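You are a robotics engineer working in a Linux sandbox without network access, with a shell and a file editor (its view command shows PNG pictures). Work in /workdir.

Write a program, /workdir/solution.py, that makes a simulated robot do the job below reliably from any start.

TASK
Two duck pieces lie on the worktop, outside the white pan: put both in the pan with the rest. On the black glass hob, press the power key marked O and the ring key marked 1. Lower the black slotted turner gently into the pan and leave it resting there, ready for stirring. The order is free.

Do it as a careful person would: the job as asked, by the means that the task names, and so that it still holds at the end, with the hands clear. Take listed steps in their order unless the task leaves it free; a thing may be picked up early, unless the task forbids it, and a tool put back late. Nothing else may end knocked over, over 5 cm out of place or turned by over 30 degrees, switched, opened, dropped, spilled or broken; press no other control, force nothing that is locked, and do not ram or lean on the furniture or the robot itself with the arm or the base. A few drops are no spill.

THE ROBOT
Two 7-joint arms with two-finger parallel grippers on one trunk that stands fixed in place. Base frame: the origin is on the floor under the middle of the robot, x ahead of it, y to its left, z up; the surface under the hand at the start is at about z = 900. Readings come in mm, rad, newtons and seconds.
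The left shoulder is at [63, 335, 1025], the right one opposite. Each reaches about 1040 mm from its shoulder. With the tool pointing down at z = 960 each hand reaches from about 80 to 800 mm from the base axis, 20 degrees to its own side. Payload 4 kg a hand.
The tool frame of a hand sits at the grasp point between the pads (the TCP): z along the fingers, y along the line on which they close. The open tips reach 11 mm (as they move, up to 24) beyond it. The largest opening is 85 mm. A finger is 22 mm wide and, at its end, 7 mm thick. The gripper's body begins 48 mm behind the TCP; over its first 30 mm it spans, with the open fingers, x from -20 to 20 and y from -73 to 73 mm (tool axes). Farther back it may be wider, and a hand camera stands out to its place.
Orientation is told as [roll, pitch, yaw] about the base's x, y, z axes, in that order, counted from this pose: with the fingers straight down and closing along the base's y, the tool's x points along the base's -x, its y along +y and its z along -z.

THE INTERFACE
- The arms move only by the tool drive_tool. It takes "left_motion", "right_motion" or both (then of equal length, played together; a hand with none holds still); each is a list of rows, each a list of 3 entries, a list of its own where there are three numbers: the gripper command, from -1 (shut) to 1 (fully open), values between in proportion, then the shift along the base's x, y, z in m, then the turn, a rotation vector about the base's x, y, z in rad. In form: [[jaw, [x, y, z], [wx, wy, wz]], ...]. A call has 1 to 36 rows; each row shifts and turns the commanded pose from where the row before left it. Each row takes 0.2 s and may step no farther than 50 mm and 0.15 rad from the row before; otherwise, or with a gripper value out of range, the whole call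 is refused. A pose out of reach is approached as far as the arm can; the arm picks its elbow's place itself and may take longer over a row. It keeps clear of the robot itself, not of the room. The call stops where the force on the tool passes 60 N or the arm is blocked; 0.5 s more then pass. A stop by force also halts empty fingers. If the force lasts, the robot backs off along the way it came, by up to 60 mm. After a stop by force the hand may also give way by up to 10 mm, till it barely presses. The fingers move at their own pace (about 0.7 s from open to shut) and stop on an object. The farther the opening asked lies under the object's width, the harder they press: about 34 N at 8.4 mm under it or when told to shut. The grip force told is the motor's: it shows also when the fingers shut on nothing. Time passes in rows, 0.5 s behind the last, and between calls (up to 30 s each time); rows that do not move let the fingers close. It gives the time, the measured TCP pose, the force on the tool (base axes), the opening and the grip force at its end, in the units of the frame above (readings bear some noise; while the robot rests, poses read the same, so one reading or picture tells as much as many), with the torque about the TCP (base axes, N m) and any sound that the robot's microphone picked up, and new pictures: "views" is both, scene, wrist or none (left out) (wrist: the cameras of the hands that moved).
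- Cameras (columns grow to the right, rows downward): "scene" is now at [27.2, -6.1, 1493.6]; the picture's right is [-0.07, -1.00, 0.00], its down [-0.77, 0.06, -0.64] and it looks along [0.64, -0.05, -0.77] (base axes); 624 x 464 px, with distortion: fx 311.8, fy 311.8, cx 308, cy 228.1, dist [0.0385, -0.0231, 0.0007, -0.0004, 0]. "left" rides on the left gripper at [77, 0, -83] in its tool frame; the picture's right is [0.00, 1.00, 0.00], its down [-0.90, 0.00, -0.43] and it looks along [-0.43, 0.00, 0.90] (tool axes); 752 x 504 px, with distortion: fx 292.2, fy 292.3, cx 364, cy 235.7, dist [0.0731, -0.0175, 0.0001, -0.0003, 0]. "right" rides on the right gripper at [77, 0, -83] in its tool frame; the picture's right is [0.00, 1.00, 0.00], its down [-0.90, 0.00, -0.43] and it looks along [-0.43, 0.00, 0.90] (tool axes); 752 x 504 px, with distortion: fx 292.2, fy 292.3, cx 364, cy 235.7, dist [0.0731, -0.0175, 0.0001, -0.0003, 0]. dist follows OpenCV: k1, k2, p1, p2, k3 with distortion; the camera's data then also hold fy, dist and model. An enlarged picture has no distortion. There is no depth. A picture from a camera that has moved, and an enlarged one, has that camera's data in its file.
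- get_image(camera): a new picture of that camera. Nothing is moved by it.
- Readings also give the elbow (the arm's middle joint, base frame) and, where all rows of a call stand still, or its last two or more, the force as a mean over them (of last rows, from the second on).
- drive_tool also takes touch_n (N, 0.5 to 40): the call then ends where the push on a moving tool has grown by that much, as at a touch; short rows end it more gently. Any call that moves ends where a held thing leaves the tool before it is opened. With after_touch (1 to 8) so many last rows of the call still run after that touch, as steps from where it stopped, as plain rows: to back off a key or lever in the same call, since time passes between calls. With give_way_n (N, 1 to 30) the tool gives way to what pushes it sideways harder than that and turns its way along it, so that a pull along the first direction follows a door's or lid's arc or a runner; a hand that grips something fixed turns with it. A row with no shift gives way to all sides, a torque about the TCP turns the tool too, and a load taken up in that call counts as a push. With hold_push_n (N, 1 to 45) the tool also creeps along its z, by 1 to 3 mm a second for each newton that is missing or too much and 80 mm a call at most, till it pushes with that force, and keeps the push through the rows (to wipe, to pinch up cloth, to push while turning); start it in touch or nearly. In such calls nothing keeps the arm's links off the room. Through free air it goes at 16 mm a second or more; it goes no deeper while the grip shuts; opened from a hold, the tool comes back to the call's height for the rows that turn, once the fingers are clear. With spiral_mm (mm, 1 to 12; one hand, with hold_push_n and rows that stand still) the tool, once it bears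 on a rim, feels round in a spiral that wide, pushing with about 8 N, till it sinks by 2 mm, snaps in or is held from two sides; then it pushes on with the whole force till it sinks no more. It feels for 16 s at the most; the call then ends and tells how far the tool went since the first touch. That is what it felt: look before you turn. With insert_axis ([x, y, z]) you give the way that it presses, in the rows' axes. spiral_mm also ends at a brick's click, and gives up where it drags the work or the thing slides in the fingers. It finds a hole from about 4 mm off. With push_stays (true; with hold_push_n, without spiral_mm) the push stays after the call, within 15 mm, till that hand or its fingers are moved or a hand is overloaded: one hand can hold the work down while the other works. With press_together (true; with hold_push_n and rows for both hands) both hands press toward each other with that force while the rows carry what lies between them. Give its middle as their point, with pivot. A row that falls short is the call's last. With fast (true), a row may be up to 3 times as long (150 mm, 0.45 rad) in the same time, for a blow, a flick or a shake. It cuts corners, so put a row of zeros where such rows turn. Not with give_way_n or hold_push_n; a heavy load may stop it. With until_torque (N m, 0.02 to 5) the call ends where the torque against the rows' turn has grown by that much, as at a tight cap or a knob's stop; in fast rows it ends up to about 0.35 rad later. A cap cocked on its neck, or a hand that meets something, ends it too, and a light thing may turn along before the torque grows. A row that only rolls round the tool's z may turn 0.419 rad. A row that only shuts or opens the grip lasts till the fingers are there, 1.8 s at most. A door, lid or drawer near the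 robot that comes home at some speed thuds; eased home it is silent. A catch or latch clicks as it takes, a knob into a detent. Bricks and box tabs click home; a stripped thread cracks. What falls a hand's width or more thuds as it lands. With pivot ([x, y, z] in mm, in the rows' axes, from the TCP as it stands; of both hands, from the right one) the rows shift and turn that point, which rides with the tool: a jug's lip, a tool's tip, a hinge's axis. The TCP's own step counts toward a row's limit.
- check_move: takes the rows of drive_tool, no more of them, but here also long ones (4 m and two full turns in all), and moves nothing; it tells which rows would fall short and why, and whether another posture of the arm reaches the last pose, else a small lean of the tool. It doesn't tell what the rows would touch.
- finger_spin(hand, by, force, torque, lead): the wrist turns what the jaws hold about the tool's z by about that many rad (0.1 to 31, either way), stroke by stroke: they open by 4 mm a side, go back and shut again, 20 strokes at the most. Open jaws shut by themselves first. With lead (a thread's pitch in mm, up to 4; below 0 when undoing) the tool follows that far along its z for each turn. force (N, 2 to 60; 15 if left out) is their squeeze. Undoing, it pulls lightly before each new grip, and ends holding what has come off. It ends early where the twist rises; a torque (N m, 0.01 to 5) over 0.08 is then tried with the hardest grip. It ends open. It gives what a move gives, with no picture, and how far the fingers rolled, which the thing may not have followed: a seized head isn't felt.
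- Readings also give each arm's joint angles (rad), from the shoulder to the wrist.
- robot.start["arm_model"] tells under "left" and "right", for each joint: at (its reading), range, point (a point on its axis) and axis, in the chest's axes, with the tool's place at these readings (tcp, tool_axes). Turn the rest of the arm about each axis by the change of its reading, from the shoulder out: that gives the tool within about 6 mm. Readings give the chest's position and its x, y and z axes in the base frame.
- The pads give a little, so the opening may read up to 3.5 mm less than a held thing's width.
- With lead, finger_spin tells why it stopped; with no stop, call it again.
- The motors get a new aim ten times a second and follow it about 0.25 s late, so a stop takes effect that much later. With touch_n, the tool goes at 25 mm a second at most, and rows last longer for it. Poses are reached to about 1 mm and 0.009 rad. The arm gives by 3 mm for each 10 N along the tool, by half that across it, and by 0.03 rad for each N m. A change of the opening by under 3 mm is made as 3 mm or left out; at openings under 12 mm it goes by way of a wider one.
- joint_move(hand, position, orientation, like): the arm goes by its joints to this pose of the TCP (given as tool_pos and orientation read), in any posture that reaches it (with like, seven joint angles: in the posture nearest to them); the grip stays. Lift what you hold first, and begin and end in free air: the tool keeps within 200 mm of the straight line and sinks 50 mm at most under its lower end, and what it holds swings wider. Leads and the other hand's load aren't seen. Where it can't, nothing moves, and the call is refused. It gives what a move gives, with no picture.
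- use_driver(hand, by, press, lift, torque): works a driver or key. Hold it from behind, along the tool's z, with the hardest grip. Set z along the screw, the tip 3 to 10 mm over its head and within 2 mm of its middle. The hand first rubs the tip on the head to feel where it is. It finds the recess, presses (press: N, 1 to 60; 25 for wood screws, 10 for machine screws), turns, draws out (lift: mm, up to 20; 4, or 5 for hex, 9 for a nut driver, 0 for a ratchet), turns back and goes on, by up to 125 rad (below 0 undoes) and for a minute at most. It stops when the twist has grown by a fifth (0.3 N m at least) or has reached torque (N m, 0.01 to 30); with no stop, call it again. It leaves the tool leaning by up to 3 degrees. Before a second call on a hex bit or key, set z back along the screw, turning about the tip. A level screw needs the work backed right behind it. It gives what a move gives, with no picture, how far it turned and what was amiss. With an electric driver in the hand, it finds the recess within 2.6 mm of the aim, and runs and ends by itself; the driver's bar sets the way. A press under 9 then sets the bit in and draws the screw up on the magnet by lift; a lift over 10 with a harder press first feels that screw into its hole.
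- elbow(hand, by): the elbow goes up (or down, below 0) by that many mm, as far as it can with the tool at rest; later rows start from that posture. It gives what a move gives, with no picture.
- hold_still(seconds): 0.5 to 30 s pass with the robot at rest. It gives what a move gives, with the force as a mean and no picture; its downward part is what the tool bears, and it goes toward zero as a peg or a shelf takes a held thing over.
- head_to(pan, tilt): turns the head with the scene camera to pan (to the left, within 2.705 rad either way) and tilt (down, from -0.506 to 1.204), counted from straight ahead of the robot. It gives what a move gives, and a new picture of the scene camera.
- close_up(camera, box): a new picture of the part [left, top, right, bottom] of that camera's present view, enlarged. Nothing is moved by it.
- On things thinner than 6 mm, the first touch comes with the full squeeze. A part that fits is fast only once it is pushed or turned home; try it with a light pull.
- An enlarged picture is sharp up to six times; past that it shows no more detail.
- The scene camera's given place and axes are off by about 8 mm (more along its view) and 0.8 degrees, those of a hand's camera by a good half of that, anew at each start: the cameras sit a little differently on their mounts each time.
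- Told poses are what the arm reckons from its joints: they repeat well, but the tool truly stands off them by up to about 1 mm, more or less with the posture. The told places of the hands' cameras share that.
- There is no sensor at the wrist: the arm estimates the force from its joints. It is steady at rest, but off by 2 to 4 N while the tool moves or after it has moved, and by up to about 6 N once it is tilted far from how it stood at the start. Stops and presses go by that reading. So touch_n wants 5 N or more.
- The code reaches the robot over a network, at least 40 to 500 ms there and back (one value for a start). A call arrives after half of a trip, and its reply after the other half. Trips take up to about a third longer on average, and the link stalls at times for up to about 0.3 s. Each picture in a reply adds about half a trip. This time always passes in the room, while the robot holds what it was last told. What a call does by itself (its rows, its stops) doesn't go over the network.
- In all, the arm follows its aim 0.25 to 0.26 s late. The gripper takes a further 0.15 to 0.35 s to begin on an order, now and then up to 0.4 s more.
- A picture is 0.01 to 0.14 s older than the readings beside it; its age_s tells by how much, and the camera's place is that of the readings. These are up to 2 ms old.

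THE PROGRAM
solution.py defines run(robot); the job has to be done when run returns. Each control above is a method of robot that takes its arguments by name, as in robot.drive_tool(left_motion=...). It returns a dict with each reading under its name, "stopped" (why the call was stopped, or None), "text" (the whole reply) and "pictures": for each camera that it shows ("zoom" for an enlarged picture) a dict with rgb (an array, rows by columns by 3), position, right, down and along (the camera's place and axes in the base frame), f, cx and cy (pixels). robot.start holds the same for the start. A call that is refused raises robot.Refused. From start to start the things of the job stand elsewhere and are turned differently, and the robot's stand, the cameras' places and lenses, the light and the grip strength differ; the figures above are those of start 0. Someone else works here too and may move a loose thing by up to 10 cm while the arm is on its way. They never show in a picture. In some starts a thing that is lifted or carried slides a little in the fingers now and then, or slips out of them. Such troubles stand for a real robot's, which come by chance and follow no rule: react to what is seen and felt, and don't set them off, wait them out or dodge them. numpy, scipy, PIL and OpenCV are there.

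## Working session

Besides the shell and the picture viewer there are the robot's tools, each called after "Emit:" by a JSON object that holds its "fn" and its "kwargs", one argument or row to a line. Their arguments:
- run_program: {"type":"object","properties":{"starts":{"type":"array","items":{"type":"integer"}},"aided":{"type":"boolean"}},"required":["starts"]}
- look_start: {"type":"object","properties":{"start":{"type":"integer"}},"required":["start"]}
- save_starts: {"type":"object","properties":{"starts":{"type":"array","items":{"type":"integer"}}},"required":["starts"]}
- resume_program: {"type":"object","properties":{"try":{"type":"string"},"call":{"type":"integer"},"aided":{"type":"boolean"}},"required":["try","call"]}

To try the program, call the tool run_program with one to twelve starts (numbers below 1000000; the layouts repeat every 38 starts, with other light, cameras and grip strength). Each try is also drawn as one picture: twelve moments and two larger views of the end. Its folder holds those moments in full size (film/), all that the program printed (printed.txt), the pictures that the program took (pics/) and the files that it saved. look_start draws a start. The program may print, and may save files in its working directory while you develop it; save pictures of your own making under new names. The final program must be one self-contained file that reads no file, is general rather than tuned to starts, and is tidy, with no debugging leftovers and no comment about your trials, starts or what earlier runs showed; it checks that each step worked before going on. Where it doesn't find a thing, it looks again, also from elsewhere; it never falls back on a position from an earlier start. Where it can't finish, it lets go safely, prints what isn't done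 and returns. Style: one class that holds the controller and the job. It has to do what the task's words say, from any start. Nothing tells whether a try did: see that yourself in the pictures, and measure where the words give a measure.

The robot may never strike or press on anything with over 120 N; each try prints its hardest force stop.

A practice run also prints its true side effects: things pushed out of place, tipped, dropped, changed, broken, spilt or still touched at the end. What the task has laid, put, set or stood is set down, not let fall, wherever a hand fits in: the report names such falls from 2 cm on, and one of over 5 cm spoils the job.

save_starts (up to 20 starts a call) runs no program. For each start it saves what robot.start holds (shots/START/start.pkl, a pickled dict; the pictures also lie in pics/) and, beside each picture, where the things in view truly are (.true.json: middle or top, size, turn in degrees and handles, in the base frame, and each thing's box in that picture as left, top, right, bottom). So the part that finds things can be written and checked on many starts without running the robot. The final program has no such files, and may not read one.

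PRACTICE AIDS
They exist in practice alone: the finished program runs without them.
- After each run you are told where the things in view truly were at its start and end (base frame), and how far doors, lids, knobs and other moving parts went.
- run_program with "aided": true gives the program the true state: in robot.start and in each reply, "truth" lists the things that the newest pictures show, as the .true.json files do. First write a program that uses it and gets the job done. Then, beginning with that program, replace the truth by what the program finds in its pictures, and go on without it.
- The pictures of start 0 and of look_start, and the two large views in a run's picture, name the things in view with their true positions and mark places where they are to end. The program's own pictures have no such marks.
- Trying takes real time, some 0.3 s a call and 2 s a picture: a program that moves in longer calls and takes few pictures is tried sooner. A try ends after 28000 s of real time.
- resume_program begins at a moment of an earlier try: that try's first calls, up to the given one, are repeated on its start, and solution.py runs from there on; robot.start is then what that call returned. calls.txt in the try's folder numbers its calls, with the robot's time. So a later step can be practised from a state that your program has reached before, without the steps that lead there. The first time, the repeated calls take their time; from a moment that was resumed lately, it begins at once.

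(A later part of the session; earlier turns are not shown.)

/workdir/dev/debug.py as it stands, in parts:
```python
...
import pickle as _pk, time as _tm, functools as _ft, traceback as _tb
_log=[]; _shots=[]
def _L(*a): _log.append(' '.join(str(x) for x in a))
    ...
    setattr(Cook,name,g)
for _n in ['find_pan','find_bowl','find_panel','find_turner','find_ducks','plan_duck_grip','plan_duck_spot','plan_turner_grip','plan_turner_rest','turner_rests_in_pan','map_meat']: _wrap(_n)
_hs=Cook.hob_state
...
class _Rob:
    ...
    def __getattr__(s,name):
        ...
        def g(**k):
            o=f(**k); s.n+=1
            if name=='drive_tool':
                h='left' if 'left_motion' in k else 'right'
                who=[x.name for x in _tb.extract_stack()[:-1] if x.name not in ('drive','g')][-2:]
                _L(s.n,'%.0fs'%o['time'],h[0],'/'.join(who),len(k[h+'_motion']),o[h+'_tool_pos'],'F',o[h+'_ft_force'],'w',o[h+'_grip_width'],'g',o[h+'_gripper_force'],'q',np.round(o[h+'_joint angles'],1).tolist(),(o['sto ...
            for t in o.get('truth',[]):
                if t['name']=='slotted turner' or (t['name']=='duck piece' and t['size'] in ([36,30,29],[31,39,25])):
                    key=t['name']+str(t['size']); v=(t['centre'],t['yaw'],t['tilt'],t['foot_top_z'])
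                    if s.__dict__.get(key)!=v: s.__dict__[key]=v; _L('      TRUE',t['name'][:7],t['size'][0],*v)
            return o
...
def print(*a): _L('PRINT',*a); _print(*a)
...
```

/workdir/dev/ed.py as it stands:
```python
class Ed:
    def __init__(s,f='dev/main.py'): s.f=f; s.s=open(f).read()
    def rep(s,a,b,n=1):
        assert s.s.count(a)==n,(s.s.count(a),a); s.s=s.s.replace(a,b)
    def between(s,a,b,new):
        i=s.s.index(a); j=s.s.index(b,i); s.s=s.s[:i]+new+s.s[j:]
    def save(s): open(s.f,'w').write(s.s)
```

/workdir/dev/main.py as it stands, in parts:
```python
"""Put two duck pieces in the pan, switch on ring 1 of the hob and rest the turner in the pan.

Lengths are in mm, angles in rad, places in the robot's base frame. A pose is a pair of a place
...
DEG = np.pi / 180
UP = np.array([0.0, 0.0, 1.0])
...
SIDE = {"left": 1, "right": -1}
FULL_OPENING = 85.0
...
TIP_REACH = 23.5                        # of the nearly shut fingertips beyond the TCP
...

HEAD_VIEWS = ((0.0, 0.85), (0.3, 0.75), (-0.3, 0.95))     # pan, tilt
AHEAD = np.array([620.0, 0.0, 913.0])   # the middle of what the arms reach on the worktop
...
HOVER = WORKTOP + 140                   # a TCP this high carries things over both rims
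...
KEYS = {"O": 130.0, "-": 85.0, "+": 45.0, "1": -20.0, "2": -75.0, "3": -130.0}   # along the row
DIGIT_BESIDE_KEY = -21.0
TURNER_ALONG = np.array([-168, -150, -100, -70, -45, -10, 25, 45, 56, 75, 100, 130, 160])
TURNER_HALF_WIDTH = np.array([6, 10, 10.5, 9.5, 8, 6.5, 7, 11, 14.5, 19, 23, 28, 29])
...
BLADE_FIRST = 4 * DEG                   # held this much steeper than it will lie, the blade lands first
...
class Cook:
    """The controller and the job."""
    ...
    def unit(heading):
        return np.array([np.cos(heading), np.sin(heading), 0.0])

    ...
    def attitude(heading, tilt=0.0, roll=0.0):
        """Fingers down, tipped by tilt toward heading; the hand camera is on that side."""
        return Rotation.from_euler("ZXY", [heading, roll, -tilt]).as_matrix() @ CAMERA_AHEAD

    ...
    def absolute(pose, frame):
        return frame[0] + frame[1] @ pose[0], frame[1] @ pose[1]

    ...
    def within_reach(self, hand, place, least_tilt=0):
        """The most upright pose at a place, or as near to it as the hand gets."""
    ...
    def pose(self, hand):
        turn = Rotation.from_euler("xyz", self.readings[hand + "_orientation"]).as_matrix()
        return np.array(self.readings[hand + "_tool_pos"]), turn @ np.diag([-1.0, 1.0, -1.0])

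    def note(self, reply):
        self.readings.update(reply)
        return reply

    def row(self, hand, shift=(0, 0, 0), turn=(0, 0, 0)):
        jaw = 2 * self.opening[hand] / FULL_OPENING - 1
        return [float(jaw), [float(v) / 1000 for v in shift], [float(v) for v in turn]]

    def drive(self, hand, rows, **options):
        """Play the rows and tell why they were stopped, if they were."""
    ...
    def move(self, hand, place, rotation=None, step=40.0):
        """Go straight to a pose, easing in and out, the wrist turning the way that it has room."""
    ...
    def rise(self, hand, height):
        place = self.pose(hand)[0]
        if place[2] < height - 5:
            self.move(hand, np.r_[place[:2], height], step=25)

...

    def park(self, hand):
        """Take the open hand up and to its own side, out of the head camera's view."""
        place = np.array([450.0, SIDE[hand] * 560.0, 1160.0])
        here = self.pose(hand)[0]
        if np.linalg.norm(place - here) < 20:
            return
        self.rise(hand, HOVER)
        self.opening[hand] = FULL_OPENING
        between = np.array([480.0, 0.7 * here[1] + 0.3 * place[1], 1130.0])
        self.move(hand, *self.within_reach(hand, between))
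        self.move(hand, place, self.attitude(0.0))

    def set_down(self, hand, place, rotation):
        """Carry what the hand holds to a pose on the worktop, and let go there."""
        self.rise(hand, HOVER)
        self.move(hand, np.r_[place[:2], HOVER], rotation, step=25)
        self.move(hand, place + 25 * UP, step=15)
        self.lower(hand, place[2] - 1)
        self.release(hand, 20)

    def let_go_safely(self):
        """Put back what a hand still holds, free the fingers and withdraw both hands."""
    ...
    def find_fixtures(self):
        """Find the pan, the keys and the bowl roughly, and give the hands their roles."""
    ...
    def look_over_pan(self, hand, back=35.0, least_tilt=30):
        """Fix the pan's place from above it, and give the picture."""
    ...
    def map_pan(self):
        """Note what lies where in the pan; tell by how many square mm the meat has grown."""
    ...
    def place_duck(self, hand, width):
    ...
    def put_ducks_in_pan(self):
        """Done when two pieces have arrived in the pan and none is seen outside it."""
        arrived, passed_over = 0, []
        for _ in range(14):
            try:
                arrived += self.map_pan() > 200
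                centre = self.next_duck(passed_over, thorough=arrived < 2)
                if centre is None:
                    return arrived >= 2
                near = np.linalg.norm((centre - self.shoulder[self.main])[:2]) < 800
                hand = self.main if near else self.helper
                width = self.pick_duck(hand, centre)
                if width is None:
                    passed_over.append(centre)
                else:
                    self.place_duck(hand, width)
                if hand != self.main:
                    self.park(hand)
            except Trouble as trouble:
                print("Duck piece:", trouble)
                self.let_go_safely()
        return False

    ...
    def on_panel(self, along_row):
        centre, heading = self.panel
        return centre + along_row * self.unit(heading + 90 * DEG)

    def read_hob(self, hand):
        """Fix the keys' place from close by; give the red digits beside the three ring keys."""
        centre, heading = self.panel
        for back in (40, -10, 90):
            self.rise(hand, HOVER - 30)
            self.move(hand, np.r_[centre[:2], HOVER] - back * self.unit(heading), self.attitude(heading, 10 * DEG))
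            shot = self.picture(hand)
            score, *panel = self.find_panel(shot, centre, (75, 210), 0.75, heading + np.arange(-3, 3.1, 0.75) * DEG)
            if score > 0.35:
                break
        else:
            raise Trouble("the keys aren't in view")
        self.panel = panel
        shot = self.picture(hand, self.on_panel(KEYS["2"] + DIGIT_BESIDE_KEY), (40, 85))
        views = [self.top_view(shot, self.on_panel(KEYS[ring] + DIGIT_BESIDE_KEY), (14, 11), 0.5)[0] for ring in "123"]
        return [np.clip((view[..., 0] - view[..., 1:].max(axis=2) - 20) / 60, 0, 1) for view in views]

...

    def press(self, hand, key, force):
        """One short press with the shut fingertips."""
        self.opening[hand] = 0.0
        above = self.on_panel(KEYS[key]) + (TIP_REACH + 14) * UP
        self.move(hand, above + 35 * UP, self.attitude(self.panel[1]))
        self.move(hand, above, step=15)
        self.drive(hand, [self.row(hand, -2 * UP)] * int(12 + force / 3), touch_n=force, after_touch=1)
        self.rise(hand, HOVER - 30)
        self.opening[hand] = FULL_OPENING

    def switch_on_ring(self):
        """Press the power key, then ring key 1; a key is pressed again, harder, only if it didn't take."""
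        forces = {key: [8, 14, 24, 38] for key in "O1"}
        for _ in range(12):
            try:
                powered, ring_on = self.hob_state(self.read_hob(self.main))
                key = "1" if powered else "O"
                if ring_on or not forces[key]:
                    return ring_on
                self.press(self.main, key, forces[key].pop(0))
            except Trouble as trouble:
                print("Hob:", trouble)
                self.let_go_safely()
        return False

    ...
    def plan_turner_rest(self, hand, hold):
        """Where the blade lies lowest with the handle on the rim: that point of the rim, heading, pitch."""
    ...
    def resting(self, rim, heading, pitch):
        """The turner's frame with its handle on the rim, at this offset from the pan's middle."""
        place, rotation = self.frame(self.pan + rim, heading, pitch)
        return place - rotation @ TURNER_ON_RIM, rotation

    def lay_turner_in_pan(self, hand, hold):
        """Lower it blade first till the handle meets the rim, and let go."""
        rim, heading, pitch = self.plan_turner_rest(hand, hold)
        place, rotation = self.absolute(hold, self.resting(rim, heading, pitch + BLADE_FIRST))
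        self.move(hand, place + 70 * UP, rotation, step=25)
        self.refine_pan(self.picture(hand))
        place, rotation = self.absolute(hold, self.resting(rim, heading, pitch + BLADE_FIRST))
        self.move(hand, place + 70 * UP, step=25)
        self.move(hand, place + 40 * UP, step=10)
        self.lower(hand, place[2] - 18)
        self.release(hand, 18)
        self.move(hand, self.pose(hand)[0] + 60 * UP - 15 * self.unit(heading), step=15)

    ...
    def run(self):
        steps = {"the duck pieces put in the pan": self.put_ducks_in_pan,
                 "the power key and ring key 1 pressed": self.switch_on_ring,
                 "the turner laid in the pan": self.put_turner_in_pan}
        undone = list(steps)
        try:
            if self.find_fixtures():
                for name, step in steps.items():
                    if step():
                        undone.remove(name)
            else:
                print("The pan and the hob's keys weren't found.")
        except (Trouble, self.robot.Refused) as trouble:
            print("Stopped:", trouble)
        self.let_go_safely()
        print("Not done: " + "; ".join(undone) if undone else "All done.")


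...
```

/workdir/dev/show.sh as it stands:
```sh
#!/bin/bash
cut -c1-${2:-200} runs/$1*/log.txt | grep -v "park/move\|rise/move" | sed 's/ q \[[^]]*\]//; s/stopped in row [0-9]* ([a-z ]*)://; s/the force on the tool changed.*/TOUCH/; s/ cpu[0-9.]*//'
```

View /workdir/runs/009_start1/film.png

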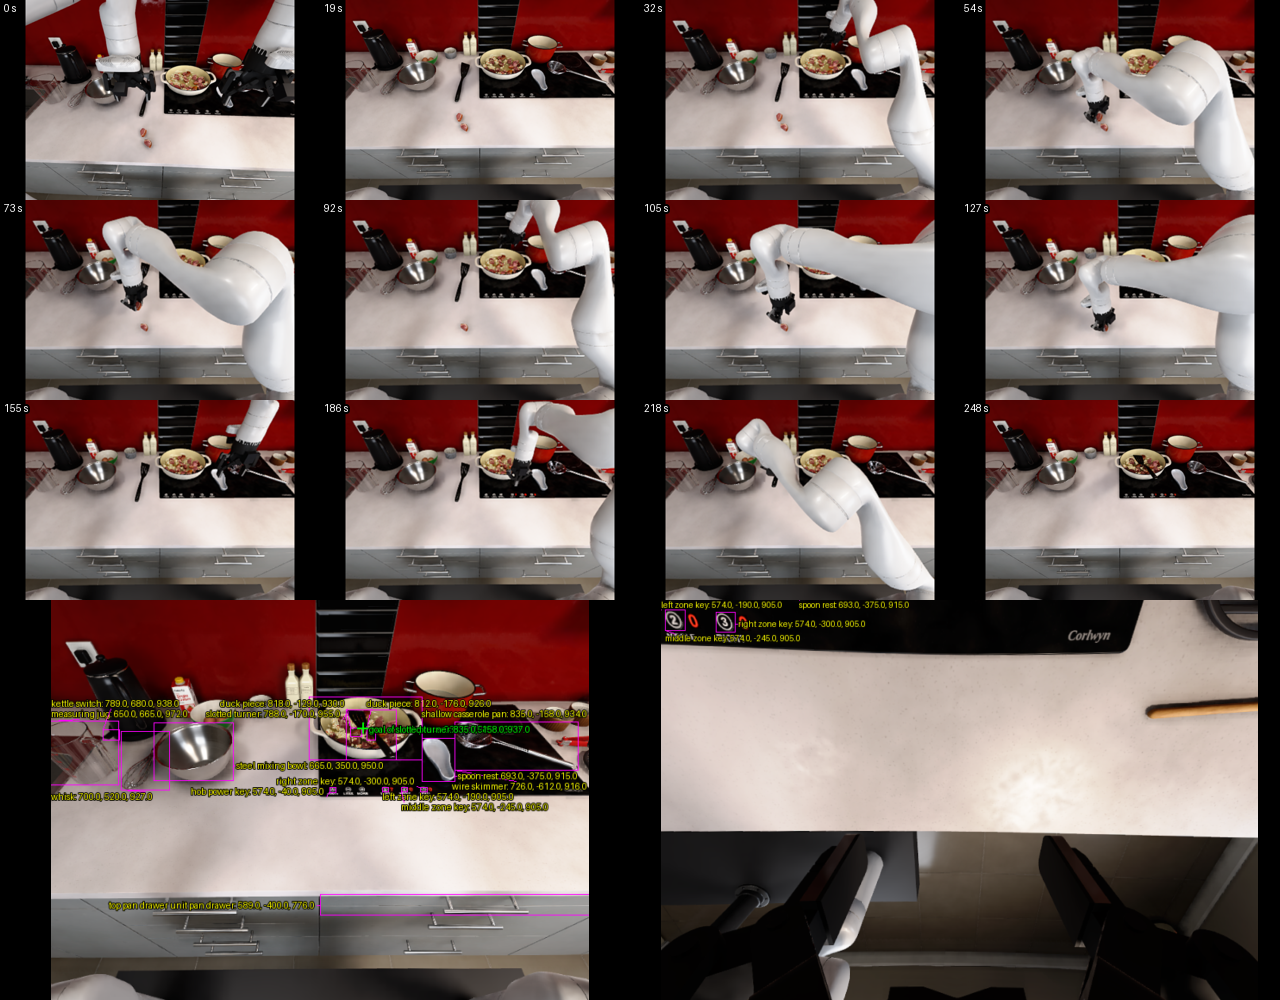

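```bash
cd /workdir; cp dev/main.py dev/main_v2.py; cat > /tmp/e1.py <<'E'
import sys; sys.path.insert(0,'dev')
from ed import Ed
e=Ed()
e.rep('''HEAD_VIEWS = (''','''EASY_POSTURE = [0.0, 0.4, 0.6, 1.1, -0.2, 1.7, 0.6]       # joint angles far from every limit
HEAD_VIEWS = (''')
e.between('    def park(self, hand):','    def set_down(','''    def park(self, hand):
        """Take the open hand up and to its own side, out of the head camera's view, in an easy posture."""
        place = np.array([450.0, SIDE[hand] * 560.0, 1160.0])
        here = self.pose(hand)[0]
        if np.linalg.norm(place - here) < 20:
            return
        self.rise(hand, HOVER)
        self.opening[hand] = FULL_OPENING
        if here[2] < 1125:
            self.move(hand, *self.within_reach(hand, np.array([480.0, 0.7 * here[1] + 0.3 * place[1], 1130.0])))
        try:
            self.note(self.robot.joint_move(hand=hand, position=place.tolist(), orientation=[0, 0, np.pi],
                                            like=EASY_POSTURE))
        except self.robot.Refused:
            self.move(hand, place, self.attitude(0.0))

''')
e.between('        arrived, passed_over = 0, []','                centre = self.next_duck','''        arrived, passed_over, carried = 0, [], False
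        for _ in range(12):
            try:
                if carried or self.meat is None:
                    arrived += self.map_pan() > 200
                    carried = False
''')
e.rep('''                else:
                    self.place_duck(hand, width)''','''                else:
                    carried = True
                    self.place_duck(hand, width)''')
e.rep('''        for back in (40, -10, 90):
            self.rise(hand, HOVER - 30)
            self.move(hand, np.r_[centre[:2], HOVER] - back * self.unit(heading), self.attitude(heading, 10 * DEG))
''','''        for back in (55, 20, 100):
            self.rise(hand, HOVER)
            self.move(hand, np.r_[centre[:2], HOVER] - back * self.unit(heading), self.attitude(heading, KEY_TILT))
''')
e.rep('''DIGIT_BESIDE_KEY = -21.0
''','''KEY_TILT = 30 * DEG                     # leaning back this much, the hand passes under no handle
DIGIT_BESIDE_KEY = -21.0
''')
e.between('    def press(self, hand, key, force):','    def switch_on_ring','''    def press(self, hand, key, force, beyond):
        """One short press with the lowest edge of the shut fingertips, this far beyond the key's middle."""
        self.opening[hand] = 0.0
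        ahead, rotation = self.unit(self.panel[1]), self.attitude(self.panel[1], KEY_TILT)
        above = self.on_panel(KEYS[key]) + beyond * ahead + 14 * UP - rotation @ (-11, 0, TIP_REACH)
        clear = above + 45 * UP - 45 * ahead
        self.move(hand, clear, rotation)
        self.move(hand, above, step=15)
        self.drive(hand, [self.row(hand, -2 * UP)] * int(12 + force / 3), touch_n=force, after_touch=1)
        self.move(hand, above, step=15)
        self.move(hand, clear, step=25)
        self.opening[hand] = FULL_OPENING

''')
e.rep('''        forces = {key: [8, 14, 24, 38] for key in "O1"}''','''        presses = {key: [(8, -1), (14, -6), (20, 4), (38, -1)] for key in "O1"}''')
e.rep('''                if ring_on or not forces[key]:
                    return ring_on
                self.press(self.main, key, forces[key].pop(0))''','''                if ring_on or not presses[key]:
                    return ring_on
                self.press(self.main, key, *presses[key].pop(0))''')
e.between('        rim, heading, pitch = self.plan_turner_rest(hand, hold)','        self.move(hand, place + 40 * UP, step=10)','''        self.look_over_pan(hand, back=80, least_tilt=35)
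        rim, heading, pitch = self.plan_turner_rest(hand, hold)
        place, rotation = self.absolute(hold, self.resting(rim, heading, pitch + BLADE_FIRST))
        self.move(hand, place + 70 * UP, rotation, step=25)
''')
e.rep('''                 "the power key and ring key 1 pressed": self.switch_on_ring,
                 "the turner laid in the pan": self.put_turner_in_pan}''','''                 "the turner laid in the pan": self.put_turner_in_pan,
                 "the power key and ring key 1 pressed": self.switch_on_ring}''')
e.rep('''"""Put two duck pieces in the pan, switch on ring 1 of the hob and rest the turner in the pan.
''','''"""Put two duck pieces in the pan, rest the turner in it and switch on ring 1 of the hob.
''')
e.save()
d=Ed('dev/debug.py')
d.rep("'map_meat'","'map_pan'")
d.rep("_log=[]; _shots=[]","_log=[]; _shots=[]; _T0=_tm.time()")
d.rep("            o=f(**k); s.n+=1\n","""            if _tm.time()-_T0>5400: raise RuntimeError('real time guard')
            try: o=f(**k)
            except s.Refused as e: _L('REFUSED',name,str(e)[:300]); raise
            s.n+=1
            if o['time']>800: raise RuntimeError('sim time guard')
            if name=='joint_move':
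                h=k['hand']; _L(s.n,'%.0fs'%o['time'],'rt%.0f'%(_tm.time()-_T0),h[0],'joint_move',o[h+'_tool_pos'],'q',np.round(o[h+'_joint angles'],1).tolist(),o['stopped'] or '')
""")
d.rep("_L(s.n,'%.0fs'%o['time'],h[0],'/'.join(who)","_L(s.n,'%.0fs'%o['time'],'rt%.0f'%(_tm.time()-_T0),h[0],'/'.join(who)")
d.save()
E
python3 /tmp/e1.py; sed -i 's#runs/\$1\*/log.txt#runs/$1/log.txt#' dev/show.sh; grep -n "def lay_turner_in_pan" -A14 dev/main.py
cat dev/main.py dev/debug.py > solution.py; cat >> solution.py <<'E'

def run(robot):
    try:
        c=Cook(_Rob(robot)); c.find_fixtures()
        c.look_over_pan('right'); c.park('right')
        print(c.switch_on_ring()); c.let_go_safely()
    except Exception: _L(_tb.format_exc()); raise
    finally:
        open('log.txt','w').write('\n'.join(_log)+'\n'); _pk.dump(_shots,open('shots.pkl','wb'))
E
python3 -c "import ast;ast.parse(open('solution.py').read())"
```

```text
816:    def lay_turner_in_pan(self, hand, hold):
817-        """Lower it blade first till the handle meets the rim, and let go."""
818-        self.look_over_pan(hand, back=80, least_tilt=35)
819-        rim, heading, pitch = self.plan_turner_rest(hand, hold)
820-        place, rotation = self.absolute(hold, self.resting(rim, heading, pitch + BLADE_FIRST))
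821-        self.move(hand, place + 70 * UP, rotation, step=25)
822-        self.move(hand, place + 40 * UP, step=10)
823-        self.lower(hand, place[2] - 18)
824-        self.release(hand, 18)
825-        self.move(hand, self.pose(hand)[0] + 60 * UP - 15 * self.unit(heading), step=15)
826-
827-    def turner_rests_in_pan(self):
828-        """Whether its blade and its middle are seen well inside the rim."""
829-        self.opening[self.main] = FULL_OPENING
830-        back = 60 * self.unit(self.bearing(self.main, self.pan))
```

Emit:
{"fn": "run_program", "kwargs": {
  "starts": [3,30,9,4],
  "aided": true
}}

```text
start 3: the program crashed; ended at 14 s after 4 calls; force stops 0; side effects: none; picture: runs/010_start3/film.png
truly, at the start (base frame, mm): duck piece middle [326.0, -200.0, 914.0], turned -34.0 degrees; shallow casserole pan middle [785.0, -158.0, 934.0], turned -90.0 degrees; duck piece middle [250.0, -244.0, 912.0], turned -105.0 degrees; hob power key middle [524.0, -40.0, 905.0], slid to -0.0 (shut 0.0, open 2.0); left zone key middle [524.0, -190.0, 905.0], slid to -0.0 (shut 0.0, open 2.0); slotted turner middle [658.0, 167.0, 916.0], turned -2.0 degrees; middle zone key middle [524.0, -245.0, 905.0], slid to -0.0 (shut 0.0, open 2.0); right zone key middle [524.0, -300.0, 905.0], slid to -0.0 (shut 0.0, open 2.0); plus key middle [524.0, -125.0, 905.0], slid to -0.0 (shut 0.0, open 2.0); minus key middle [524.0, -85.0, 905.0], slid to -0.0 (shut 0.0, open 2.0); spoon rest middle [643.0, -375.0, 915.0], turned -89.0 degrees; duck piece middle [680.0, -184.0, 921.0], turned -90.0 degrees; duck piece middle [695.0, -238.0, 921.0], turned -90.0 degrees; duck piece middle [705.0, -201.0, 923.0], turned -90.0 degrees; duck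 piece middle [719.0, -255.0, 924.0], turned -90.0 degrees; duck piece middle [701.0, -155.0, 919.0], turned -90.0 degrees
truly, at the end (base frame, mm): duck piece middle [326.0, -200.0, 914.0], turned -34.0 degrees; shallow casserole pan middle [785.0, -158.0, 934.0], turned -90.0 degrees; duck piece middle [250.0, -244.0, 912.0], turned -105.0 degrees; hob power key middle [524.0, -40.0, 905.0], slid to -0.0 (shut 0.0, open 2.0); left zone key middle [524.0, -190.0, 905.0], slid to -0.0 (shut 0.0, open 2.0); slotted turner middle [658.0, 167.0, 916.0], turned -2.0 degrees; measuring jug middle [600.0, 665.0, 972.0], turned -102.0 degrees; wire skimmer middle [676.0, -612.0, 916.0], turned -114.0 degrees; whisk middle [650.0, 520.0, 927.0], turned 178.0 degrees; steel mixing bowl middle [615.0, 350.0, 950.0], turned -90.0 degrees; spoon rest middle [643.0, -375.0, 915.0], turned -89.0 degrees; right zone key middle [524.0, -300.0, 905.0], slid to -0.0 (shut 0.0, open 2.0); kettle switch middle [739.0, 680.0, 938.0], turned to 0.0 degrees (shut 0.0, open 14.0); kettle lid middle [842.0, 639.0, 1115.0], turned to -0.0 degrees (shut 0.0, open 82.0); middle zone key middle [524.0, -245.0, 905.0], slid to -0.0 (shut 0.0, open 2.0); kettle middle [820.0, 621.0, 1014.0], turned -140.0 degrees
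truly, parts that move: hob power key slides from 0 (shut) to 2 (open) mm: -0 at the start, -0 to -0 on the way, -0 at the end; left zone key slides from 0 (shut) to 2 (open) mm: -0 at the start, -0 to -0 on the way, -0 at the end; middle zone key slides from 0 (shut) to 2 (open) mm: -0 at the start, -0 to -0 on the way, -0 at the end; right zone key slides from 0 (shut) to 2 (open) mm: -0 at the start, -0 to -0 on the way, -0 at the end; plus key slides from 0 (shut) to 2 (open) mm: -0 at the start, -0 to -0 on the way, -0 at the end; minus key slides from 0 (shut) to 2 (open) mm: -0 at the start, -0 to -0 on the way, -0 at the end; kettle switch turns from 0 (shut) to 14 (open) degrees: 0 at the start, 0 to 0 on the way, 0 at the end; top pan drawer unit pan drawer slides from 0 (shut) to 635 (open) mm: 0 at the start, 0 to 0 on the way, 0 at the end
Traceback (most recent call last):
  File "solution.py", line 951, in run
    c=Cook(_Rob(robot)); c.find_fixtures()
                         ~~~~~~~~~~~~~~~^^
  File "solution.py", line 475, in find_fixtures
    for shot in self.views():
                ~~~~~~~~~~^^
  File "solution.py", line 461, in views
    yield self.picture("scene")
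          ~~~~~~~~~~~~^^^^^^^^^
  File "solution.py", line 915, in _picture
    s=_pic(self,camera,*a); s['id']=len(_shots)
  File "solution.py", line 303, in picture
    shot = self.whole[camera] = self.note(self.robot.get_image(camera=camera))["pictures"][camera]
                                          ~~~~~~~~~~~~~~~~~~~~^^^^^^^^^^^^^^^
  File "solution.py", line 928, in g
    if o['time']>800: raise RuntimeError('sim time guard')
       ~^^^^^^^^
KeyError: 'time'

start 30: the program crashed; ended at 14 s after 4 calls; force stops 0; side effects: none; picture: runs/010_start30/film.png
truly, at the start (base frame, mm): duck piece middle [367.0, -180.0, 914.0], turned 124.0 degrees; shallow casserole pan middle [835.0, -158.0, 934.0], turned -90.0 degrees; duck piece middle [362.0, -274.0, 912.0], turned -40.0 degrees; hob power key middle [574.0, -40.0, 905.0], slid to -0.0 (shut 0.0, open 2.0); left zone key middle [574.0, -190.0, 905.0], slid to -0.0 (shut 0.0, open 2.0); slotted turner middle [627.0, 189.0, 916.0], turned -177.0 degrees; right zone key middle [574.0, -300.0, 905.0], slid to -0.0 (shut 0.0, open 2.0); middle zone key middle [574.0, -245.0, 905.0], slid to -0.0 (shut 0.0, open 2.0); minus key middle [574.0, -85.0, 905.0], slid to -0.0 (shut 0.0, open 2.0); plus key middle [574.0, -125.0, 905.0], slid to -0.0 (shut 0.0, open 2.0); duck piece middle [734.0, -94.0, 924.0], turned -90.0 degrees; duck piece middle [764.0, -55.0, 924.0], turned -90.0 degrees; duck piece middle [756.0, -91.0, 920.0], turned -90.0 degrees; spoon rest middle [693.0, -375.0, 915.0], turned -89.0 degrees; steel mixing bowl middle [665.0, 350.0, 950.0], turned -90.0 degrees; duck piece middle [771.0, -82.0, 920.0], turned -90.0 degrees
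truly, at the end (base frame, mm): duck piece middle [367.0, -180.0, 914.0], turned 124.0 degrees; shallow casserole pan middle [835.0, -158.0, 934.0], turned -90.0 degrees; duck piece middle [362.0, -274.0, 912.0], turned -40.0 degrees; hob power key middle [574.0, -40.0, 905.0], slid to -0.0 (shut 0.0, open 2.0); left zone key middle [574.0, -190.0, 905.0], slid to -0.0 (shut 0.0, open 2.0); slotted turner middle [627.0, 189.0, 916.0], turned -177.0 degrees; measuring jug middle [650.0, 665.0, 972.0], turned -102.0 degrees; steel mixing bowl middle [665.0, 350.0, 950.0], turned -90.0 degrees; whisk middle [700.0, 520.0, 927.0], turned 178.0 degrees; wire skimmer middle [726.0, -612.0, 916.0], turned -114.0 degrees; right zone key middle [574.0, -300.0, 905.0], slid to -0.0 (shut 0.0, open 2.0); spoon rest middle [693.0, -375.0, 915.0], turned -89.0 degrees; kettle switch middle [789.0, 680.0, 938.0], turned to 0.0 degrees (shut 0.0, open 14.0); middle zone key middle [574.0, -245.0, 905.0], slid to -0.0 (shut 0.0, open 2.0); top pan drawer unit pan drawer middle [589.0, -400.0, 776.0], slid to 0.0 (shut 0.0, open 635.0)
truly, parts that move: hob power key slides from 0 (shut) to 2 (open) mm: -0 at the start, -0 to -0 on the way, -0 at the end; left zone key slides from 0 (shut) to 2 (open) mm: -0 at the start, -0 to -0 on the way, -0 at the end; right zone key slides from 0 (shut) to 2 (open) mm: -0 at the start, -0 to -0 on the way, -0 at the end; middle zone key slides from 0 (shut) to 2 (open) mm: -0 at the start, -0 to -0 on the way, -0 at the end; minus key slides from 0 (shut) to 2 (open) mm: -0 at the start, -0 to -0 on the way, -0 at the end; plus key slides from 0 (shut) to 2 (open) mm: -0 at the start, -0 to -0 on the way, -0 at the end; kettle switch turns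 from 0 (shut) to 14 (open) degrees: 0 at the start, 0 to 0 on the way, 0 at the end; top pan drawer unit pan drawer slides from 0 (shut) to 635 (open) mm: 0 at the start, 0 to 0 on the way, 0 at the end
Traceback (most recent call last):
  File "solution.py", line 951, in run
    c=Cook(_Rob(robot)); c.find_fixtures()
                         ~~~~~~~~~~~~~~~^^
  File "solution.py", line 475, in find_fixtures
    for shot in self.views():
                ~~~~~~~~~~^^
  File "solution.py", line 461, in views
    yield self.picture("scene")
          ~~~~~~~~~~~~^^^^^^^^^
  File "solution.py", line 915, in _picture
    s=_pic(self,camera,*a); s['id']=len(_shots)
  File "solution.py", line 303, in picture
    shot = self.whole[camera] = self.note(self.robot.get_image(camera=camera))["pictures"][camera]
                                          ~~~~~~~~~~~~~~~~~~~~^^^^^^^^^^^^^^^
  File "solution.py", line 928, in g
    if o['time']>800: raise RuntimeError('sim time guard')
       ~^^^^^^^^
KeyError: 'time'

start 9: the program crashed; ended at 16 s after 4 calls; force stops 0; side effects: none; picture: runs/010_start9/film.png
truly, at the start (base frame, mm): duck piece middle [296.0, -130.0, 914.0], turned 124.0 degrees; shallow casserole pan middle [785.0, -158.0, 934.0], turned -90.0 degrees; duck piece middle [494.0, 16.0, 912.0], turned 72.0 degrees; hob power key middle [524.0, -40.0, 905.0], slid to -0.0 (shut 0.0, open 2.0); left zone key middle [524.0, -190.0, 905.0], slid to -0.0 (shut 0.0, open 2.0); slotted turner middle [640.0, 130.0, 916.0], turned 12.0 degrees; right zone key middle [524.0, -300.0, 905.0], slid to -0.0 (shut 0.0, open 2.0); middle zone key middle [524.0, -245.0, 905.0], slid to -0.0 (shut 0.0, open 2.0); spoon rest middle [643.0, -375.0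, 915.0], turned -89.0 degrees; minus key middle [524.0, -85.0, 905.0], slid to -0.0 (shut 0.0, open 2.0); plus key middle [524.0, -125.0, 905.0], slid to -0.0 (shut 0.0, open 2.0); duck piece middle [695.0, -238.0, 921.0], turned -90.0 degrees; duck piece middle [680.0, -184.0, 921.0], turned -90.0 degrees; duck piece middle [719.0, -255.0, 924.0], turned -90.0 degrees; duck piece middle [705.0, -201.0, 923.0], turned -90.0 degrees; duck piece middle [720.0, -217.0, 920.0], turned -90.0 degrees
truly, at the end (base frame, mm): duck piece middle [296.0, -130.0, 914.0], turned 124.0 degrees; shallow casserole pan middle [785.0, -158.0, 934.0], turned -90.0 degrees; duck piece middle [494.0, 16.0, 912.0], turned 72.0 degrees; hob power key middle [524.0, -40.0, 905.0], slid to -0.0 (shut 0.0, open 2.0); left zone key middle [524.0, -190.0, 905.0], slid to -0.0 (shut 0.0, open 2.0); slotted turner middle [640.0, 130.0, 916.0], turned 12.0 degrees; measuring jug middle [600.0, 665.0, 972.0], turned -102.0 degrees; wire skimmer middle [676.0, -612.0, 916.0], turned -114.0 degrees; whisk middle [650.0, 520.0, 927.0], turned 178.0 degrees; steel mixing bowl middle [615.0, 350.0, 950.0], turned -90.0 degrees; spoon rest middle [643.0, -375.0, 915.0], turned -89.0 degrees; right zone key middle [524.0, -300.0, 905.0], slid to -0.0 (shut 0.0, open 2.0); kettle switch middle [739.0, 680.0, 938.0], turned to 0.0 degrees (shut 0.0, open 14.0); kettle lid middle [842.0, 639.0, 1115.0], turned to -0.0 degrees (shut 0.0, open 82.0); middle zone key middle [524.0, -245.0, 905.0], slid to -0.0 (shut 0.0, open 2.0); kettle middle [820.0, 621.0, 1014.0], turned -140.0 degrees
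truly, parts that move: hob power key slides from 0 (shut) to 2 (open) mm: -0 at the start, -0 to -0 on the way, -0 at the end; left zone key slides from 0 (shut) to 2 (open) mm: -0 at the start, -0 to -0 on the way, -0 at the end; right zone key slides from 0 (shut) to 2 (open) mm: -0 at the start, -0 to -0 on the way, -0 at the end; middle zone key slides from 0 (shut) to 2 (open) mm: -0 at the start, -0 to -0 on the way, -0 at the end; minus key slides from 0 (shut) to 2 (open) mm: -0 at the start, -0 to -0 on the way, -0 at the end; plus key slides from 0 (shut) to 2 (open) mm: -0 at the start, -0 to -0 on the way, -0 at the end; kettle switch turns from 0 (shut) to 14 (open) degrees: 0 at the start, 0 to 0 on the way, 0 at the end; kettle lid turns from 0 (shut) to 82 (open) degrees: -0 at the start, -0 to -0 on the way, -0 at the end
Traceback (most recent call last):
  File "solution.py", line 951, in run
    c=Cook(_Rob(robot)); c.find_fixtures()
                         ~~~~~~~~~~~~~~~^^
  File "solution.py", line 475, in find_fixtures
    for shot in self.views():
                ~~~~~~~~~~^^
  File "solution.py", line 461, in views
    yield self.picture("scene")
          ~~~~~~~~~~~~^^^^^^^^^
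  File "solution.py", line 915, in _picture
    s=_pic(self,camera,*a); s['id']=len(_shots)
  File "solution.py", line 303, in picture
    shot = self.whole[camera] = self.note(self.robot.get_image(camera=camera))["pictures"][camera]
                                          ~~~~~~~~~~~~~~~~~~~~^^^^^^^^^^^^^^^
  File "solution.py", line 928, in g
    if o['time']>800: raise RuntimeError('sim time guard')
       ~^^^^^^^^
KeyError: 'time'

start 4: the program crashed; ended at 14 s after 4 calls; force stops 0; side effects: none; picture: runs/010_start4/film.png
truly, at the start (base frame, mm): duck piece middle [274.0, 45.0, 914.0], turned -11.0 degrees; shallow casserole pan middle [785.0, -158.0, 934.0], turned -90.0 degrees; duck piece middle [373.0, -157.0, 912.0], turned 119.0 degrees; hob power key middle [524.0, -40.0, 905.0], slid to -0.0 (shut 0.0, open 2.0); left zone key middle [524.0, -190.0, 905.0], slid to -0.0 (shut 0.0, open 2.0); slotted turner middle [660.0, 140.0, 916.0], turned -178.0 degrees; middle zone key middle [524.0, -245.0, 905.0], slid to -0.0 (shut 0.0, open 2.0); right zone key middle [524.0, -300.0, 905.0], slid to -0.0 (shut 0.0, open 2.0); plus key middle [524.0, -125.0, 905.0], slid to -0.0 (shut 0.0, open 2.0); minus key middle [524.0, -85.0, 905.0], slid to -0.0 (shut 0.0, open 2.0); duck piece middle [680.0, -184.0, 921.0], turned -90.0 degrees; spoon rest middle [643.0, -375.0, 915.0], turned -89.0 degrees; duck piece middle [695.0, -238.0, 921.0], turned -90.0 degrees; duck piece middle [705.0, -201.0, 923.0], turned -90.0 degrees; duck piece middle [701.0, -155.0, 919.0], turned -90.0 degrees; duck piece middle [684.0, -94.0, 924.0], turned -90.0 degrees
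truly, at the end (base frame, mm): duck piece middle [274.0, 45.0, 914.0], turned -11.0 degrees; shallow casserole pan middle [785.0, -158.0, 934.0], turned -90.0 degrees; duck piece middle [373.0, -157.0, 912.0], turned 119.0 degrees; hob power key middle [524.0, -40.0, 905.0], slid to -0.0 (shut 0.0, open 2.0); left zone key middle [524.0, -190.0, 905.0], slid to -0.0 (shut 0.0, open 2.0); slotted turner middle [660.0, 140.0, 916.0], turned -178.0 degrees; measuring jug middle [600.0, 665.0, 972.0], turned -102.0 degrees; wire skimmer middle [676.0, -612.0, 916.0], turned -114.0 degrees; whisk middle [650.0, 520.0, 927.0], turned 178.0 degrees; steel mixing bowl middle [615.0, 350.0, 950.0], turned -90.0 degrees; spoon rest middle [643.0, -375.0, 915.0], turned -89.0 degrees; right zone key middle [524.0, -300.0, 905.0], slid to -0.0 (shut 0.0, open 2.0); kettle switch middle [739.0, 680.0, 938.0], turned to 0.0 degrees (shut 0.0, open 14.0); kettle lid middle [842.0, 639.0, 1115.0], turned to -0.0 degrees (shut 0.0, open 82.0); middle zone key middle [524.0, -245.0, 905.0], slid to -0.0 (shut 0.0, open 2.0); kettle middle [820.0, 621.0, 1014.0], turned -140.0 degrees
truly, parts that move: hob power key slides from 0 (shut) to 2 (open) mm: -0 at the start, -0 to -0 on the way, -0 at the end; left zone key slides from 0 (shut) to 2 (open) mm: -0 at the start, -0 to -0 on the way, -0 at the end; middle zone key slides from 0 (shut) to 2 (open) mm: -0 at the start, -0 to -0 on the way, -0 at the end; right zone key slides from 0 (shut) to 2 (open) mm: -0 at the start, -0 to -0 on the way, -0 at the end; plus key slides from 0 (shut) to 2 (open) mm: -0 at the start, -0 to -0 on the way, -0 at the end; minus key slides from 0 (shut) to 2 (open) mm: -0 at the start, -0 to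 -0 on the way, -0 at the end; kettle switch turns from 0 (shut) to 14 (open) degrees: 0 at the start, 0 to 0 on the way, 0 at the end; kettle lid turns from 0 (shut) to 82 (open) degrees: -0 at the start, -0 to -0 on the way, -0 at the end
Traceback (most recent call last):
  File "solution.py", line 951, in run
    c=Cook(_Rob(robot)); c.find_fixtures()
                         ~~~~~~~~~~~~~~~^^
  File "solution.py", line 475, in find_fixtures
    for shot in self.views():
                ~~~~~~~~~~^^
  File "solution.py", line 461, in views
    yield self.picture("scene")
          ~~~~~~~~~~~~^^^^^^^^^
  File "solution.py", line 915, in _picture
    s=_pic(self,camera,*a); s['id']=len(_shots)
  File "solution.py", line 303, in picture
    shot = self.whole[camera] = self.note(self.robot.get_image(camera=camera))["pictures"][camera]
                                          ~~~~~~~~~~~~~~~~~~~~^^^^^^^^^^^^^^^
  File "solution.py", line 928, in g
    if o['time']>800: raise RuntimeError('sim time guard')
       ~^^^^^^^^
KeyError: 'time'
```

```bash
cd /workdir; sed -i "s/if o\['time'\]>800/if o.get('time',0)>800/" dev/debug.py solution.py; for s in 3 30 9 4; do grep -v TRUE runs/010_start$s/log.txt | head -3 | cut -c1-200; done
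```

```text
1 6s rt5 l joint_move [450.2, 559.8, 1160.4] q [-0.1, 0.4, 0.7, 1.1, -0.2, 1.7, 0.7] 
2 12s rt11 r joint_move [450.4, -560.3, 1159.7] q [-0.1, 0.4, 0.7, 1.1, -0.2, 1.8, 0.7] 
Traceback (most recent call last):
1 6s rt5 l joint_move [450.1, 560.9, 1160.4] q [-0.2, 0.4, 0.6, 1.1, -0.2, 1.7, 0.7] 
2 12s rt11 r joint_move [449.8, -559.9, 1160.4] q [-0.1, 0.4, 0.7, 1.1, -0.2, 1.8, 0.7] 
Traceback (most recent call last):
1 6s rt5 l joint_move [449.9, 560.2, 1160.2] q [-0.2, 0.4, 0.6, 1.1, -0.2, 1.8, 0.7] 
2 13s rt11 r joint_move [449.8, -560.4, 1159.9] q [-0.1, 0.4, 0.7, 1.1, -0.2, 1.7, 0.7] 
Traceback (most recent call last):
1 6s rt5 l joint_move [449.7, 560.2, 1159.8] q [-0.2, 0.4, 0.6, 1.1, -0.2, 1.7, 0.7] 
2 12s rt11 r joint_move [449.9, -559.8, 1159.9] q [-0.2, 0.4, 0.6, 1.1, -0.2, 1.8, 0.7] 
Traceback (most recent call last):
```

Emit:
{"fn": "run_program", "kwargs": {
  "starts": [3,30],
  "aided": true
}}

```text
start 3: the program ran to its end; ended at 72 s after 34 calls; force stops 0; side effects: none; picture: runs/011_start3/film.png
truly, at the start (base frame, mm): duck piece middle [326.0, -200.0, 914.0], turned -34.0 degrees; shallow casserole pan middle [785.0, -158.0, 934.0], turned -90.0 degrees; duck piece middle [250.0, -244.0, 912.0], turned -105.0 degrees; hob power key middle [524.0, -40.0, 905.0], slid to -0.0 (shut 0.0, open 2.0); left zone key middle [524.0, -190.0, 905.0], slid to -0.0 (shut 0.0, open 2.0); slotted turner middle [658.0, 167.0, 916.0], turned -2.0 degrees; middle zone key middle [524.0, -245.0, 905.0], slid to -0.0 (shut 0.0, open 2.0); right zone key middle [524.0, -300.0, 905.0], slid to -0.0 (shut 0.0, open 2.0); plus key middle [524.0, -125.0, 905.0], slid to -0.0 (shut 0.0, open 2.0); minus key middle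 [524.0, -85.0, 905.0], slid to -0.0 (shut 0.0, open 2.0); spoon rest middle [643.0, -375.0, 915.0], turned -89.0 degrees; duck piece middle [680.0, -184.0, 921.0], turned -90.0 degrees; duck piece middle [695.0, -238.0, 921.0], turned -90.0 degrees; duck piece middle [705.0, -201.0, 923.0], turned -90.0 degrees; duck piece middle [719.0, -255.0, 924.0], turned -90.0 degrees; duck piece middle [701.0, -155.0, 919.0], turned -90.0 degrees
truly, at the end (base frame, mm): duck piece middle [326.0, -200.0, 914.0], turned -34.0 degrees; shallow casserole pan middle [785.0, -158.0, 934.0], turned -90.0 degrees; duck piece middle [250.0, -244.0, 912.0], turned -105.0 degrees; hob power key middle [524.0, -40.0, 905.0], slid to -0.0 (shut 0.0, open 2.0); left zone key middle [524.0, -190.0, 905.0], slid to -0.0 (shut 0.0, open 2.0); slotted turner middle [658.0, 167.0, 916.0], turned -2.0 degrees; measuring jug middle [600.0, 665.0, 972.0], turned -102.0 degrees; wire skimmer middle [676.0, -612.0, 916.0], turned -114.0 degrees; whisk middle [650.0, 520.0, 927.0], turned 178.0 degrees; steel mixing bowl middle [615.0, 350.0, 950.0], turned -90.0 degrees; spoon rest middle [643.0, -375.0, 915.0], turned -89.0 degrees; right zone key middle [524.0, -300.0, 905.0], slid to -0.0 (shut 0.0, open 2.0); kettle switch middle [739.0, 680.0, 938.0], turned to 0.0 degrees (shut 0.0, open 14.0); kettle lid middle [842.0, 639.0, 1115.0], turned to -0.0 degrees (shut 0.0, open 82.0); middle zone key middle [524.0, -245.0, 905.0], slid to -0.0 (shut 0.0, open 2.0); kettle middle [820.0, 621.0, 1014.0], turned -140.0 degrees
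truly, parts that move: hob power key slides from 0 (shut) to 2 (open) mm: -0 at the start, -0 to 1.5 on the way, -0 at the end; left zone key slides from 0 (shut) to 2 (open) mm: -0 at the start, -0 to 1.4 on the way, -0 at the end; middle zone key slides from 0 (shut) to 2 (open) mm: -0 at the start, -0 to -0 on the way, -0 at the end; right zone key slides from 0 (shut) to 2 (open) mm: -0 at the start, -0 to -0 on the way, -0 at the end; plus key slides from 0 (shut) to 2 (open) mm: -0 at the start, -0 to -0 on the way, -0 at the end; minus key slides from 0 (shut) to 2 (open) mm: -0 at the start, -0 to -0 on the way, -0 at the end; kettle switch turns from 0 (shut) to 14 (open) degrees: 0 at the start, 0 to 0 on the way, 0 at the end; top pan drawer unit pan drawer slides from 0 (shut) to 635 (open) mm: 0 at the start, 0 to 0 on the way, 0 at the end
True

start 30: the program ran to its end; ended at 72 s after 34 calls; force stops 0; side effects: none; picture: runs/011_start30/film.png
truly, at the start (base frame, mm): duck piece middle [367.0, -180.0, 914.0], turned 124.0 degrees; shallow casserole pan middle [835.0, -158.0, 934.0], turned -90.0 degrees; duck piece middle [362.0, -274.0, 912.0], turned -40.0 degrees; hob power key middle [574.0, -40.0, 905.0], slid to -0.0 (shut 0.0, open 2.0); left zone key middle [574.0, -190.0, 905.0], slid to -0.0 (shut 0.0, open 2.0); slotted turner middle [627.0, 189.0, 916.0], turned -177.0 degrees; right zone key middle [574.0, -300.0, 905.0], slid to -0.0 (shut 0.0, open 2.0); middle zone key middle [574.0, -245.0, 905.0], slid to -0.0 (shut 0.0, open 2.0); minus key middle [574.0, -85.0, 905.0], slid to -0.0 (shut 0.0, open 2.0); plus key middle [574.0, -125.0, 905.0], slid to -0.0 (shut 0.0, open 2.0); duck piece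 middle [734.0, -94.0, 924.0], turned -90.0 degrees; duck piece middle [764.0, -55.0, 924.0], turned -90.0 degrees; duck piece middle [756.0, -91.0, 920.0], turned -90.0 degrees; spoon rest middle [693.0, -375.0, 915.0], turned -89.0 degrees; steel mixing bowl middle [665.0, 350.0, 950.0], turned -90.0 degrees; duck piece middle [771.0, -82.0, 920.0], turned -90.0 degrees
truly, at the end (base frame, mm): duck piece middle [367.0, -180.0, 914.0], turned 124.0 degrees; shallow casserole pan middle [835.0, -158.0, 934.0], turned -90.0 degrees; duck piece middle [362.0, -274.0, 912.0], turned -40.0 degrees; hob power key middle [574.0, -40.0, 905.0], slid to -0.0 (shut 0.0, open 2.0); left zone key middle [574.0, -190.0, 905.0], slid to -0.0 (shut 0.0, open 2.0); slotted turner middle [627.0, 189.0, 916.0], turned -177.0 degrees; measuring jug middle [650.0, 665.0, 972.0], turned -102.0 degrees; steel mixing bowl middle [665.0, 350.0, 950.0], turned -90.0 degrees; wire skimmer middle [726.0, -612.0, 916.0], turned -114.0 degrees; whisk middle [700.0, 520.0, 927.0], turned 178.0 degrees; right zone key middle [574.0, -300.0, 905.0], slid to -0.0 (shut 0.0, open 2.0); spoon rest middle [693.0, -375.0, 915.0], turned -89.0 degrees; kettle switch middle [789.0, 680.0, 938.0], turned to 0.0 degrees (shut 0.0, open 14.0); middle zone key middle [574.0, -245.0, 905.0], slid to -0.0 (shut 0.0, open 2.0); top pan drawer unit pan drawer middle [589.0, -400.0, 776.0], slid to 0.0 (shut 0.0, open 635.0)
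truly, parts that move: hob power key slides from 0 (shut) to 2 (open) mm: -0 at the start, -0 to 1.4 on the way, -0 at the end; left zone key slides from 0 (shut) to 2 (open) mm: -0 at the start, -0 to 1.3 on the way, -0 at the end; right zone key slides from 0 (shut) to 2 (open) mm: -0 at the start, -0 to -0 on the way, -0 at the end; middle zone key slides from 0 (shut) to 2 (open) mm: -0 at the start, -0 to -0 on the way, -0 at the end; minus key slides from 0 (shut) to 2 (open) mm: -0 at the start, -0 to -0 on the way, -0 at the end; plus key slides from 0 (shut) to 2 (open) mm: -0 at the start, -0 to -0 on the way, -0 at the end; kettle switch turns from 0 (shut) to 14 (open) degrees: 0 at the start, 0 to 0 on the way, 0 at the end; top pan drawer unit pan drawer slides from 0 (shut) to 635 (open) mm: 0 at the start, 0 to 0 on the way, 0 at the end
True
```

```bash
cd /workdir; dev/show.sh 011_start3 170 | grep -v TRUE; dev/show.sh 011_start30 170 | grep "find_\|hob \|press "; cat dev/main.py dev/debug.py > solution.py
```

```text
1 6s rt5 l joint_move [449.8, 559.9, 1159.8] 
2 12s rt11 r joint_move [450.1, -560.1, 1159.4] 
   find_pan (shot0) -> (0.36 [797,-168,963] 0.00)
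   find_panel (shot0) -> (0.71 [532,-180,906] 0.00)
   find_bowl (shot0) -> (0.44 [620,339,1000] 0.00)
5 17s rt18 l look_down/move 9 [574.3, 338.6, 1130.1] F [-0.8, 0.3, 0.2] w 85.1 g 0.0  
   find_bowl (shot1) -> (0.54 [616,351,1000] 0.00)
7 21s rt21 l joint_move [449.9, 560.1, 1160.0] 
8 25s rt25 r look_down/move 15 [762.8, -174.9, 1088.2] F [-1.3, -2.0, -0.6] w 85.1 g 0.2  
   find_pan (shot2) -> (0.50 [786,-159,963] 0.00)
11 30s rt32 r joint_move [449.8, -560.5, 1160.0] 
12 34s rt35 r read_hob/move 12 [477.2, -179.0, 1039.5] F [-0.5, -1.4, -0.5] w 85.1 g 0.0  
   find_panel (shot3) -> (0.41 [522,-171,906] 0.00)
   hob [0, 0, 0] [0.0, 0.0] (False, False)
15 37s rt41 r press/move 6 [473.1, -41.2, 991.2] F [-0.8, -1.9, 0.2] w 0.0 g 29.8  
16 39s rt43 r press/move 7 [519.1, -41.8, 945.7] F [0.5, -0.4, -0.3] w 0.0 g 30.4  
17 43s rt48 r switch_on_ring/press 14 [518.2, -41.1, 931.2] F [-1.4, -1.9, 3.9] w 0.0 g 31.8  ['heard: click']
18 44s rt50 r press/move 3 [518.9, -41.5, 944.0] F [-1.3, -1.6, -1.7] w 0.0 g 29.9  
19 46s rt52 r press/move 5 [472.4, -41.0, 991.2] F [-1.7, 0.2, -1.3] w 0.0 g 29.7  
21 50s rt56 r read_hob/move 6 [465.4, -170.9, 1039.1] F [0.1, -2.3, -0.5] w 85.1 g 0.0  
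   find_panel (shot5) -> (0.41 [522,-170,906] 0.00)
   hob [299, 300, 300] [0.97, 0.97] (True, np.False_)
24 53s rt61 r press/move 4 [474.5, -190.1, 991.3] F [0.1, -0.8, -2.7] w 0.0 g 30.8  
25 55s rt64 r press/move 7 [518.7, -190.1, 945.8] F [-1.2, -2.8, 0.1] w 0.0 g 31.3  
26 59s rt69 r switch_on_ring/press 14 [518.8, -189.7, 931.1] F [-2.3, -2.2, 0.3] w 0.0 g 32.5  ['heard: click']
27 60s rt71 r press/move 3 [519.4, -189.9, 944.5] F [-0.8, -2.1, -2.2] w 0.0 g 30.9  
28 62s rt73 r press/move 5 [473.3, -190.6, 990.5] F [-1.3, -2.3, -2.0] w 0.0 g 30.7  
30 65s rt76 r read_hob/move 3 [467.0, -169.8, 1039.8] F [0.6, -2.3, -1.1] w 84.8 g 0.1  
   find_panel (shot7) -> (0.40 [522,-171,906] 0.00)
   hob [204, 297, 296] [0.6, 0.6] (True, np.True_)
PRINT True
34 72s rt85 r joint_move [450.3, -560.4, 1159.4] 
   find_pan (shot0) -> (0.37 [863,-156,963] 0.00)
   find_panel (shot0) -> (0.67 [594,-172,906] 0.00)
   find_bowl (shot0) -> (0.52 [677,351,1000] 0.00)
   find_bowl (shot1) -> (0.49 [662,344,1000] 0.00)
   find_pan (shot2) -> (0.49 [836,-156,963] 0.00)
   find_panel (shot3) -> (0.46 [572,-168,906] 0.00)
   hob [0, 0, 0] [0.0, 0.0] (False, False)
17 44s rt50 r switch_on_ring/press 14 [567.6, -37.3, 930.5] F [-0.5, -1.6, 3.4] w 0.0 g 17.7  ['heard: click']
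   find_panel (shot5) -> (0.44 [571,-167,906] 0.00)
   hob [282, 283, 283] [0.97, 0.99] (True, np.False_)
26 59s rt70 r switch_on_ring/press 14 [567.4, -185.8, 930.3] F [-0.6, 0.0, 4.0] w 0.0 g 18.2  ['heard: click']
   find_panel (shot7) -> (0.44 [571,-168,906] 0.00)
   hob [190, 277, 281] [0.63, 0.63] (True, np.True_)
```

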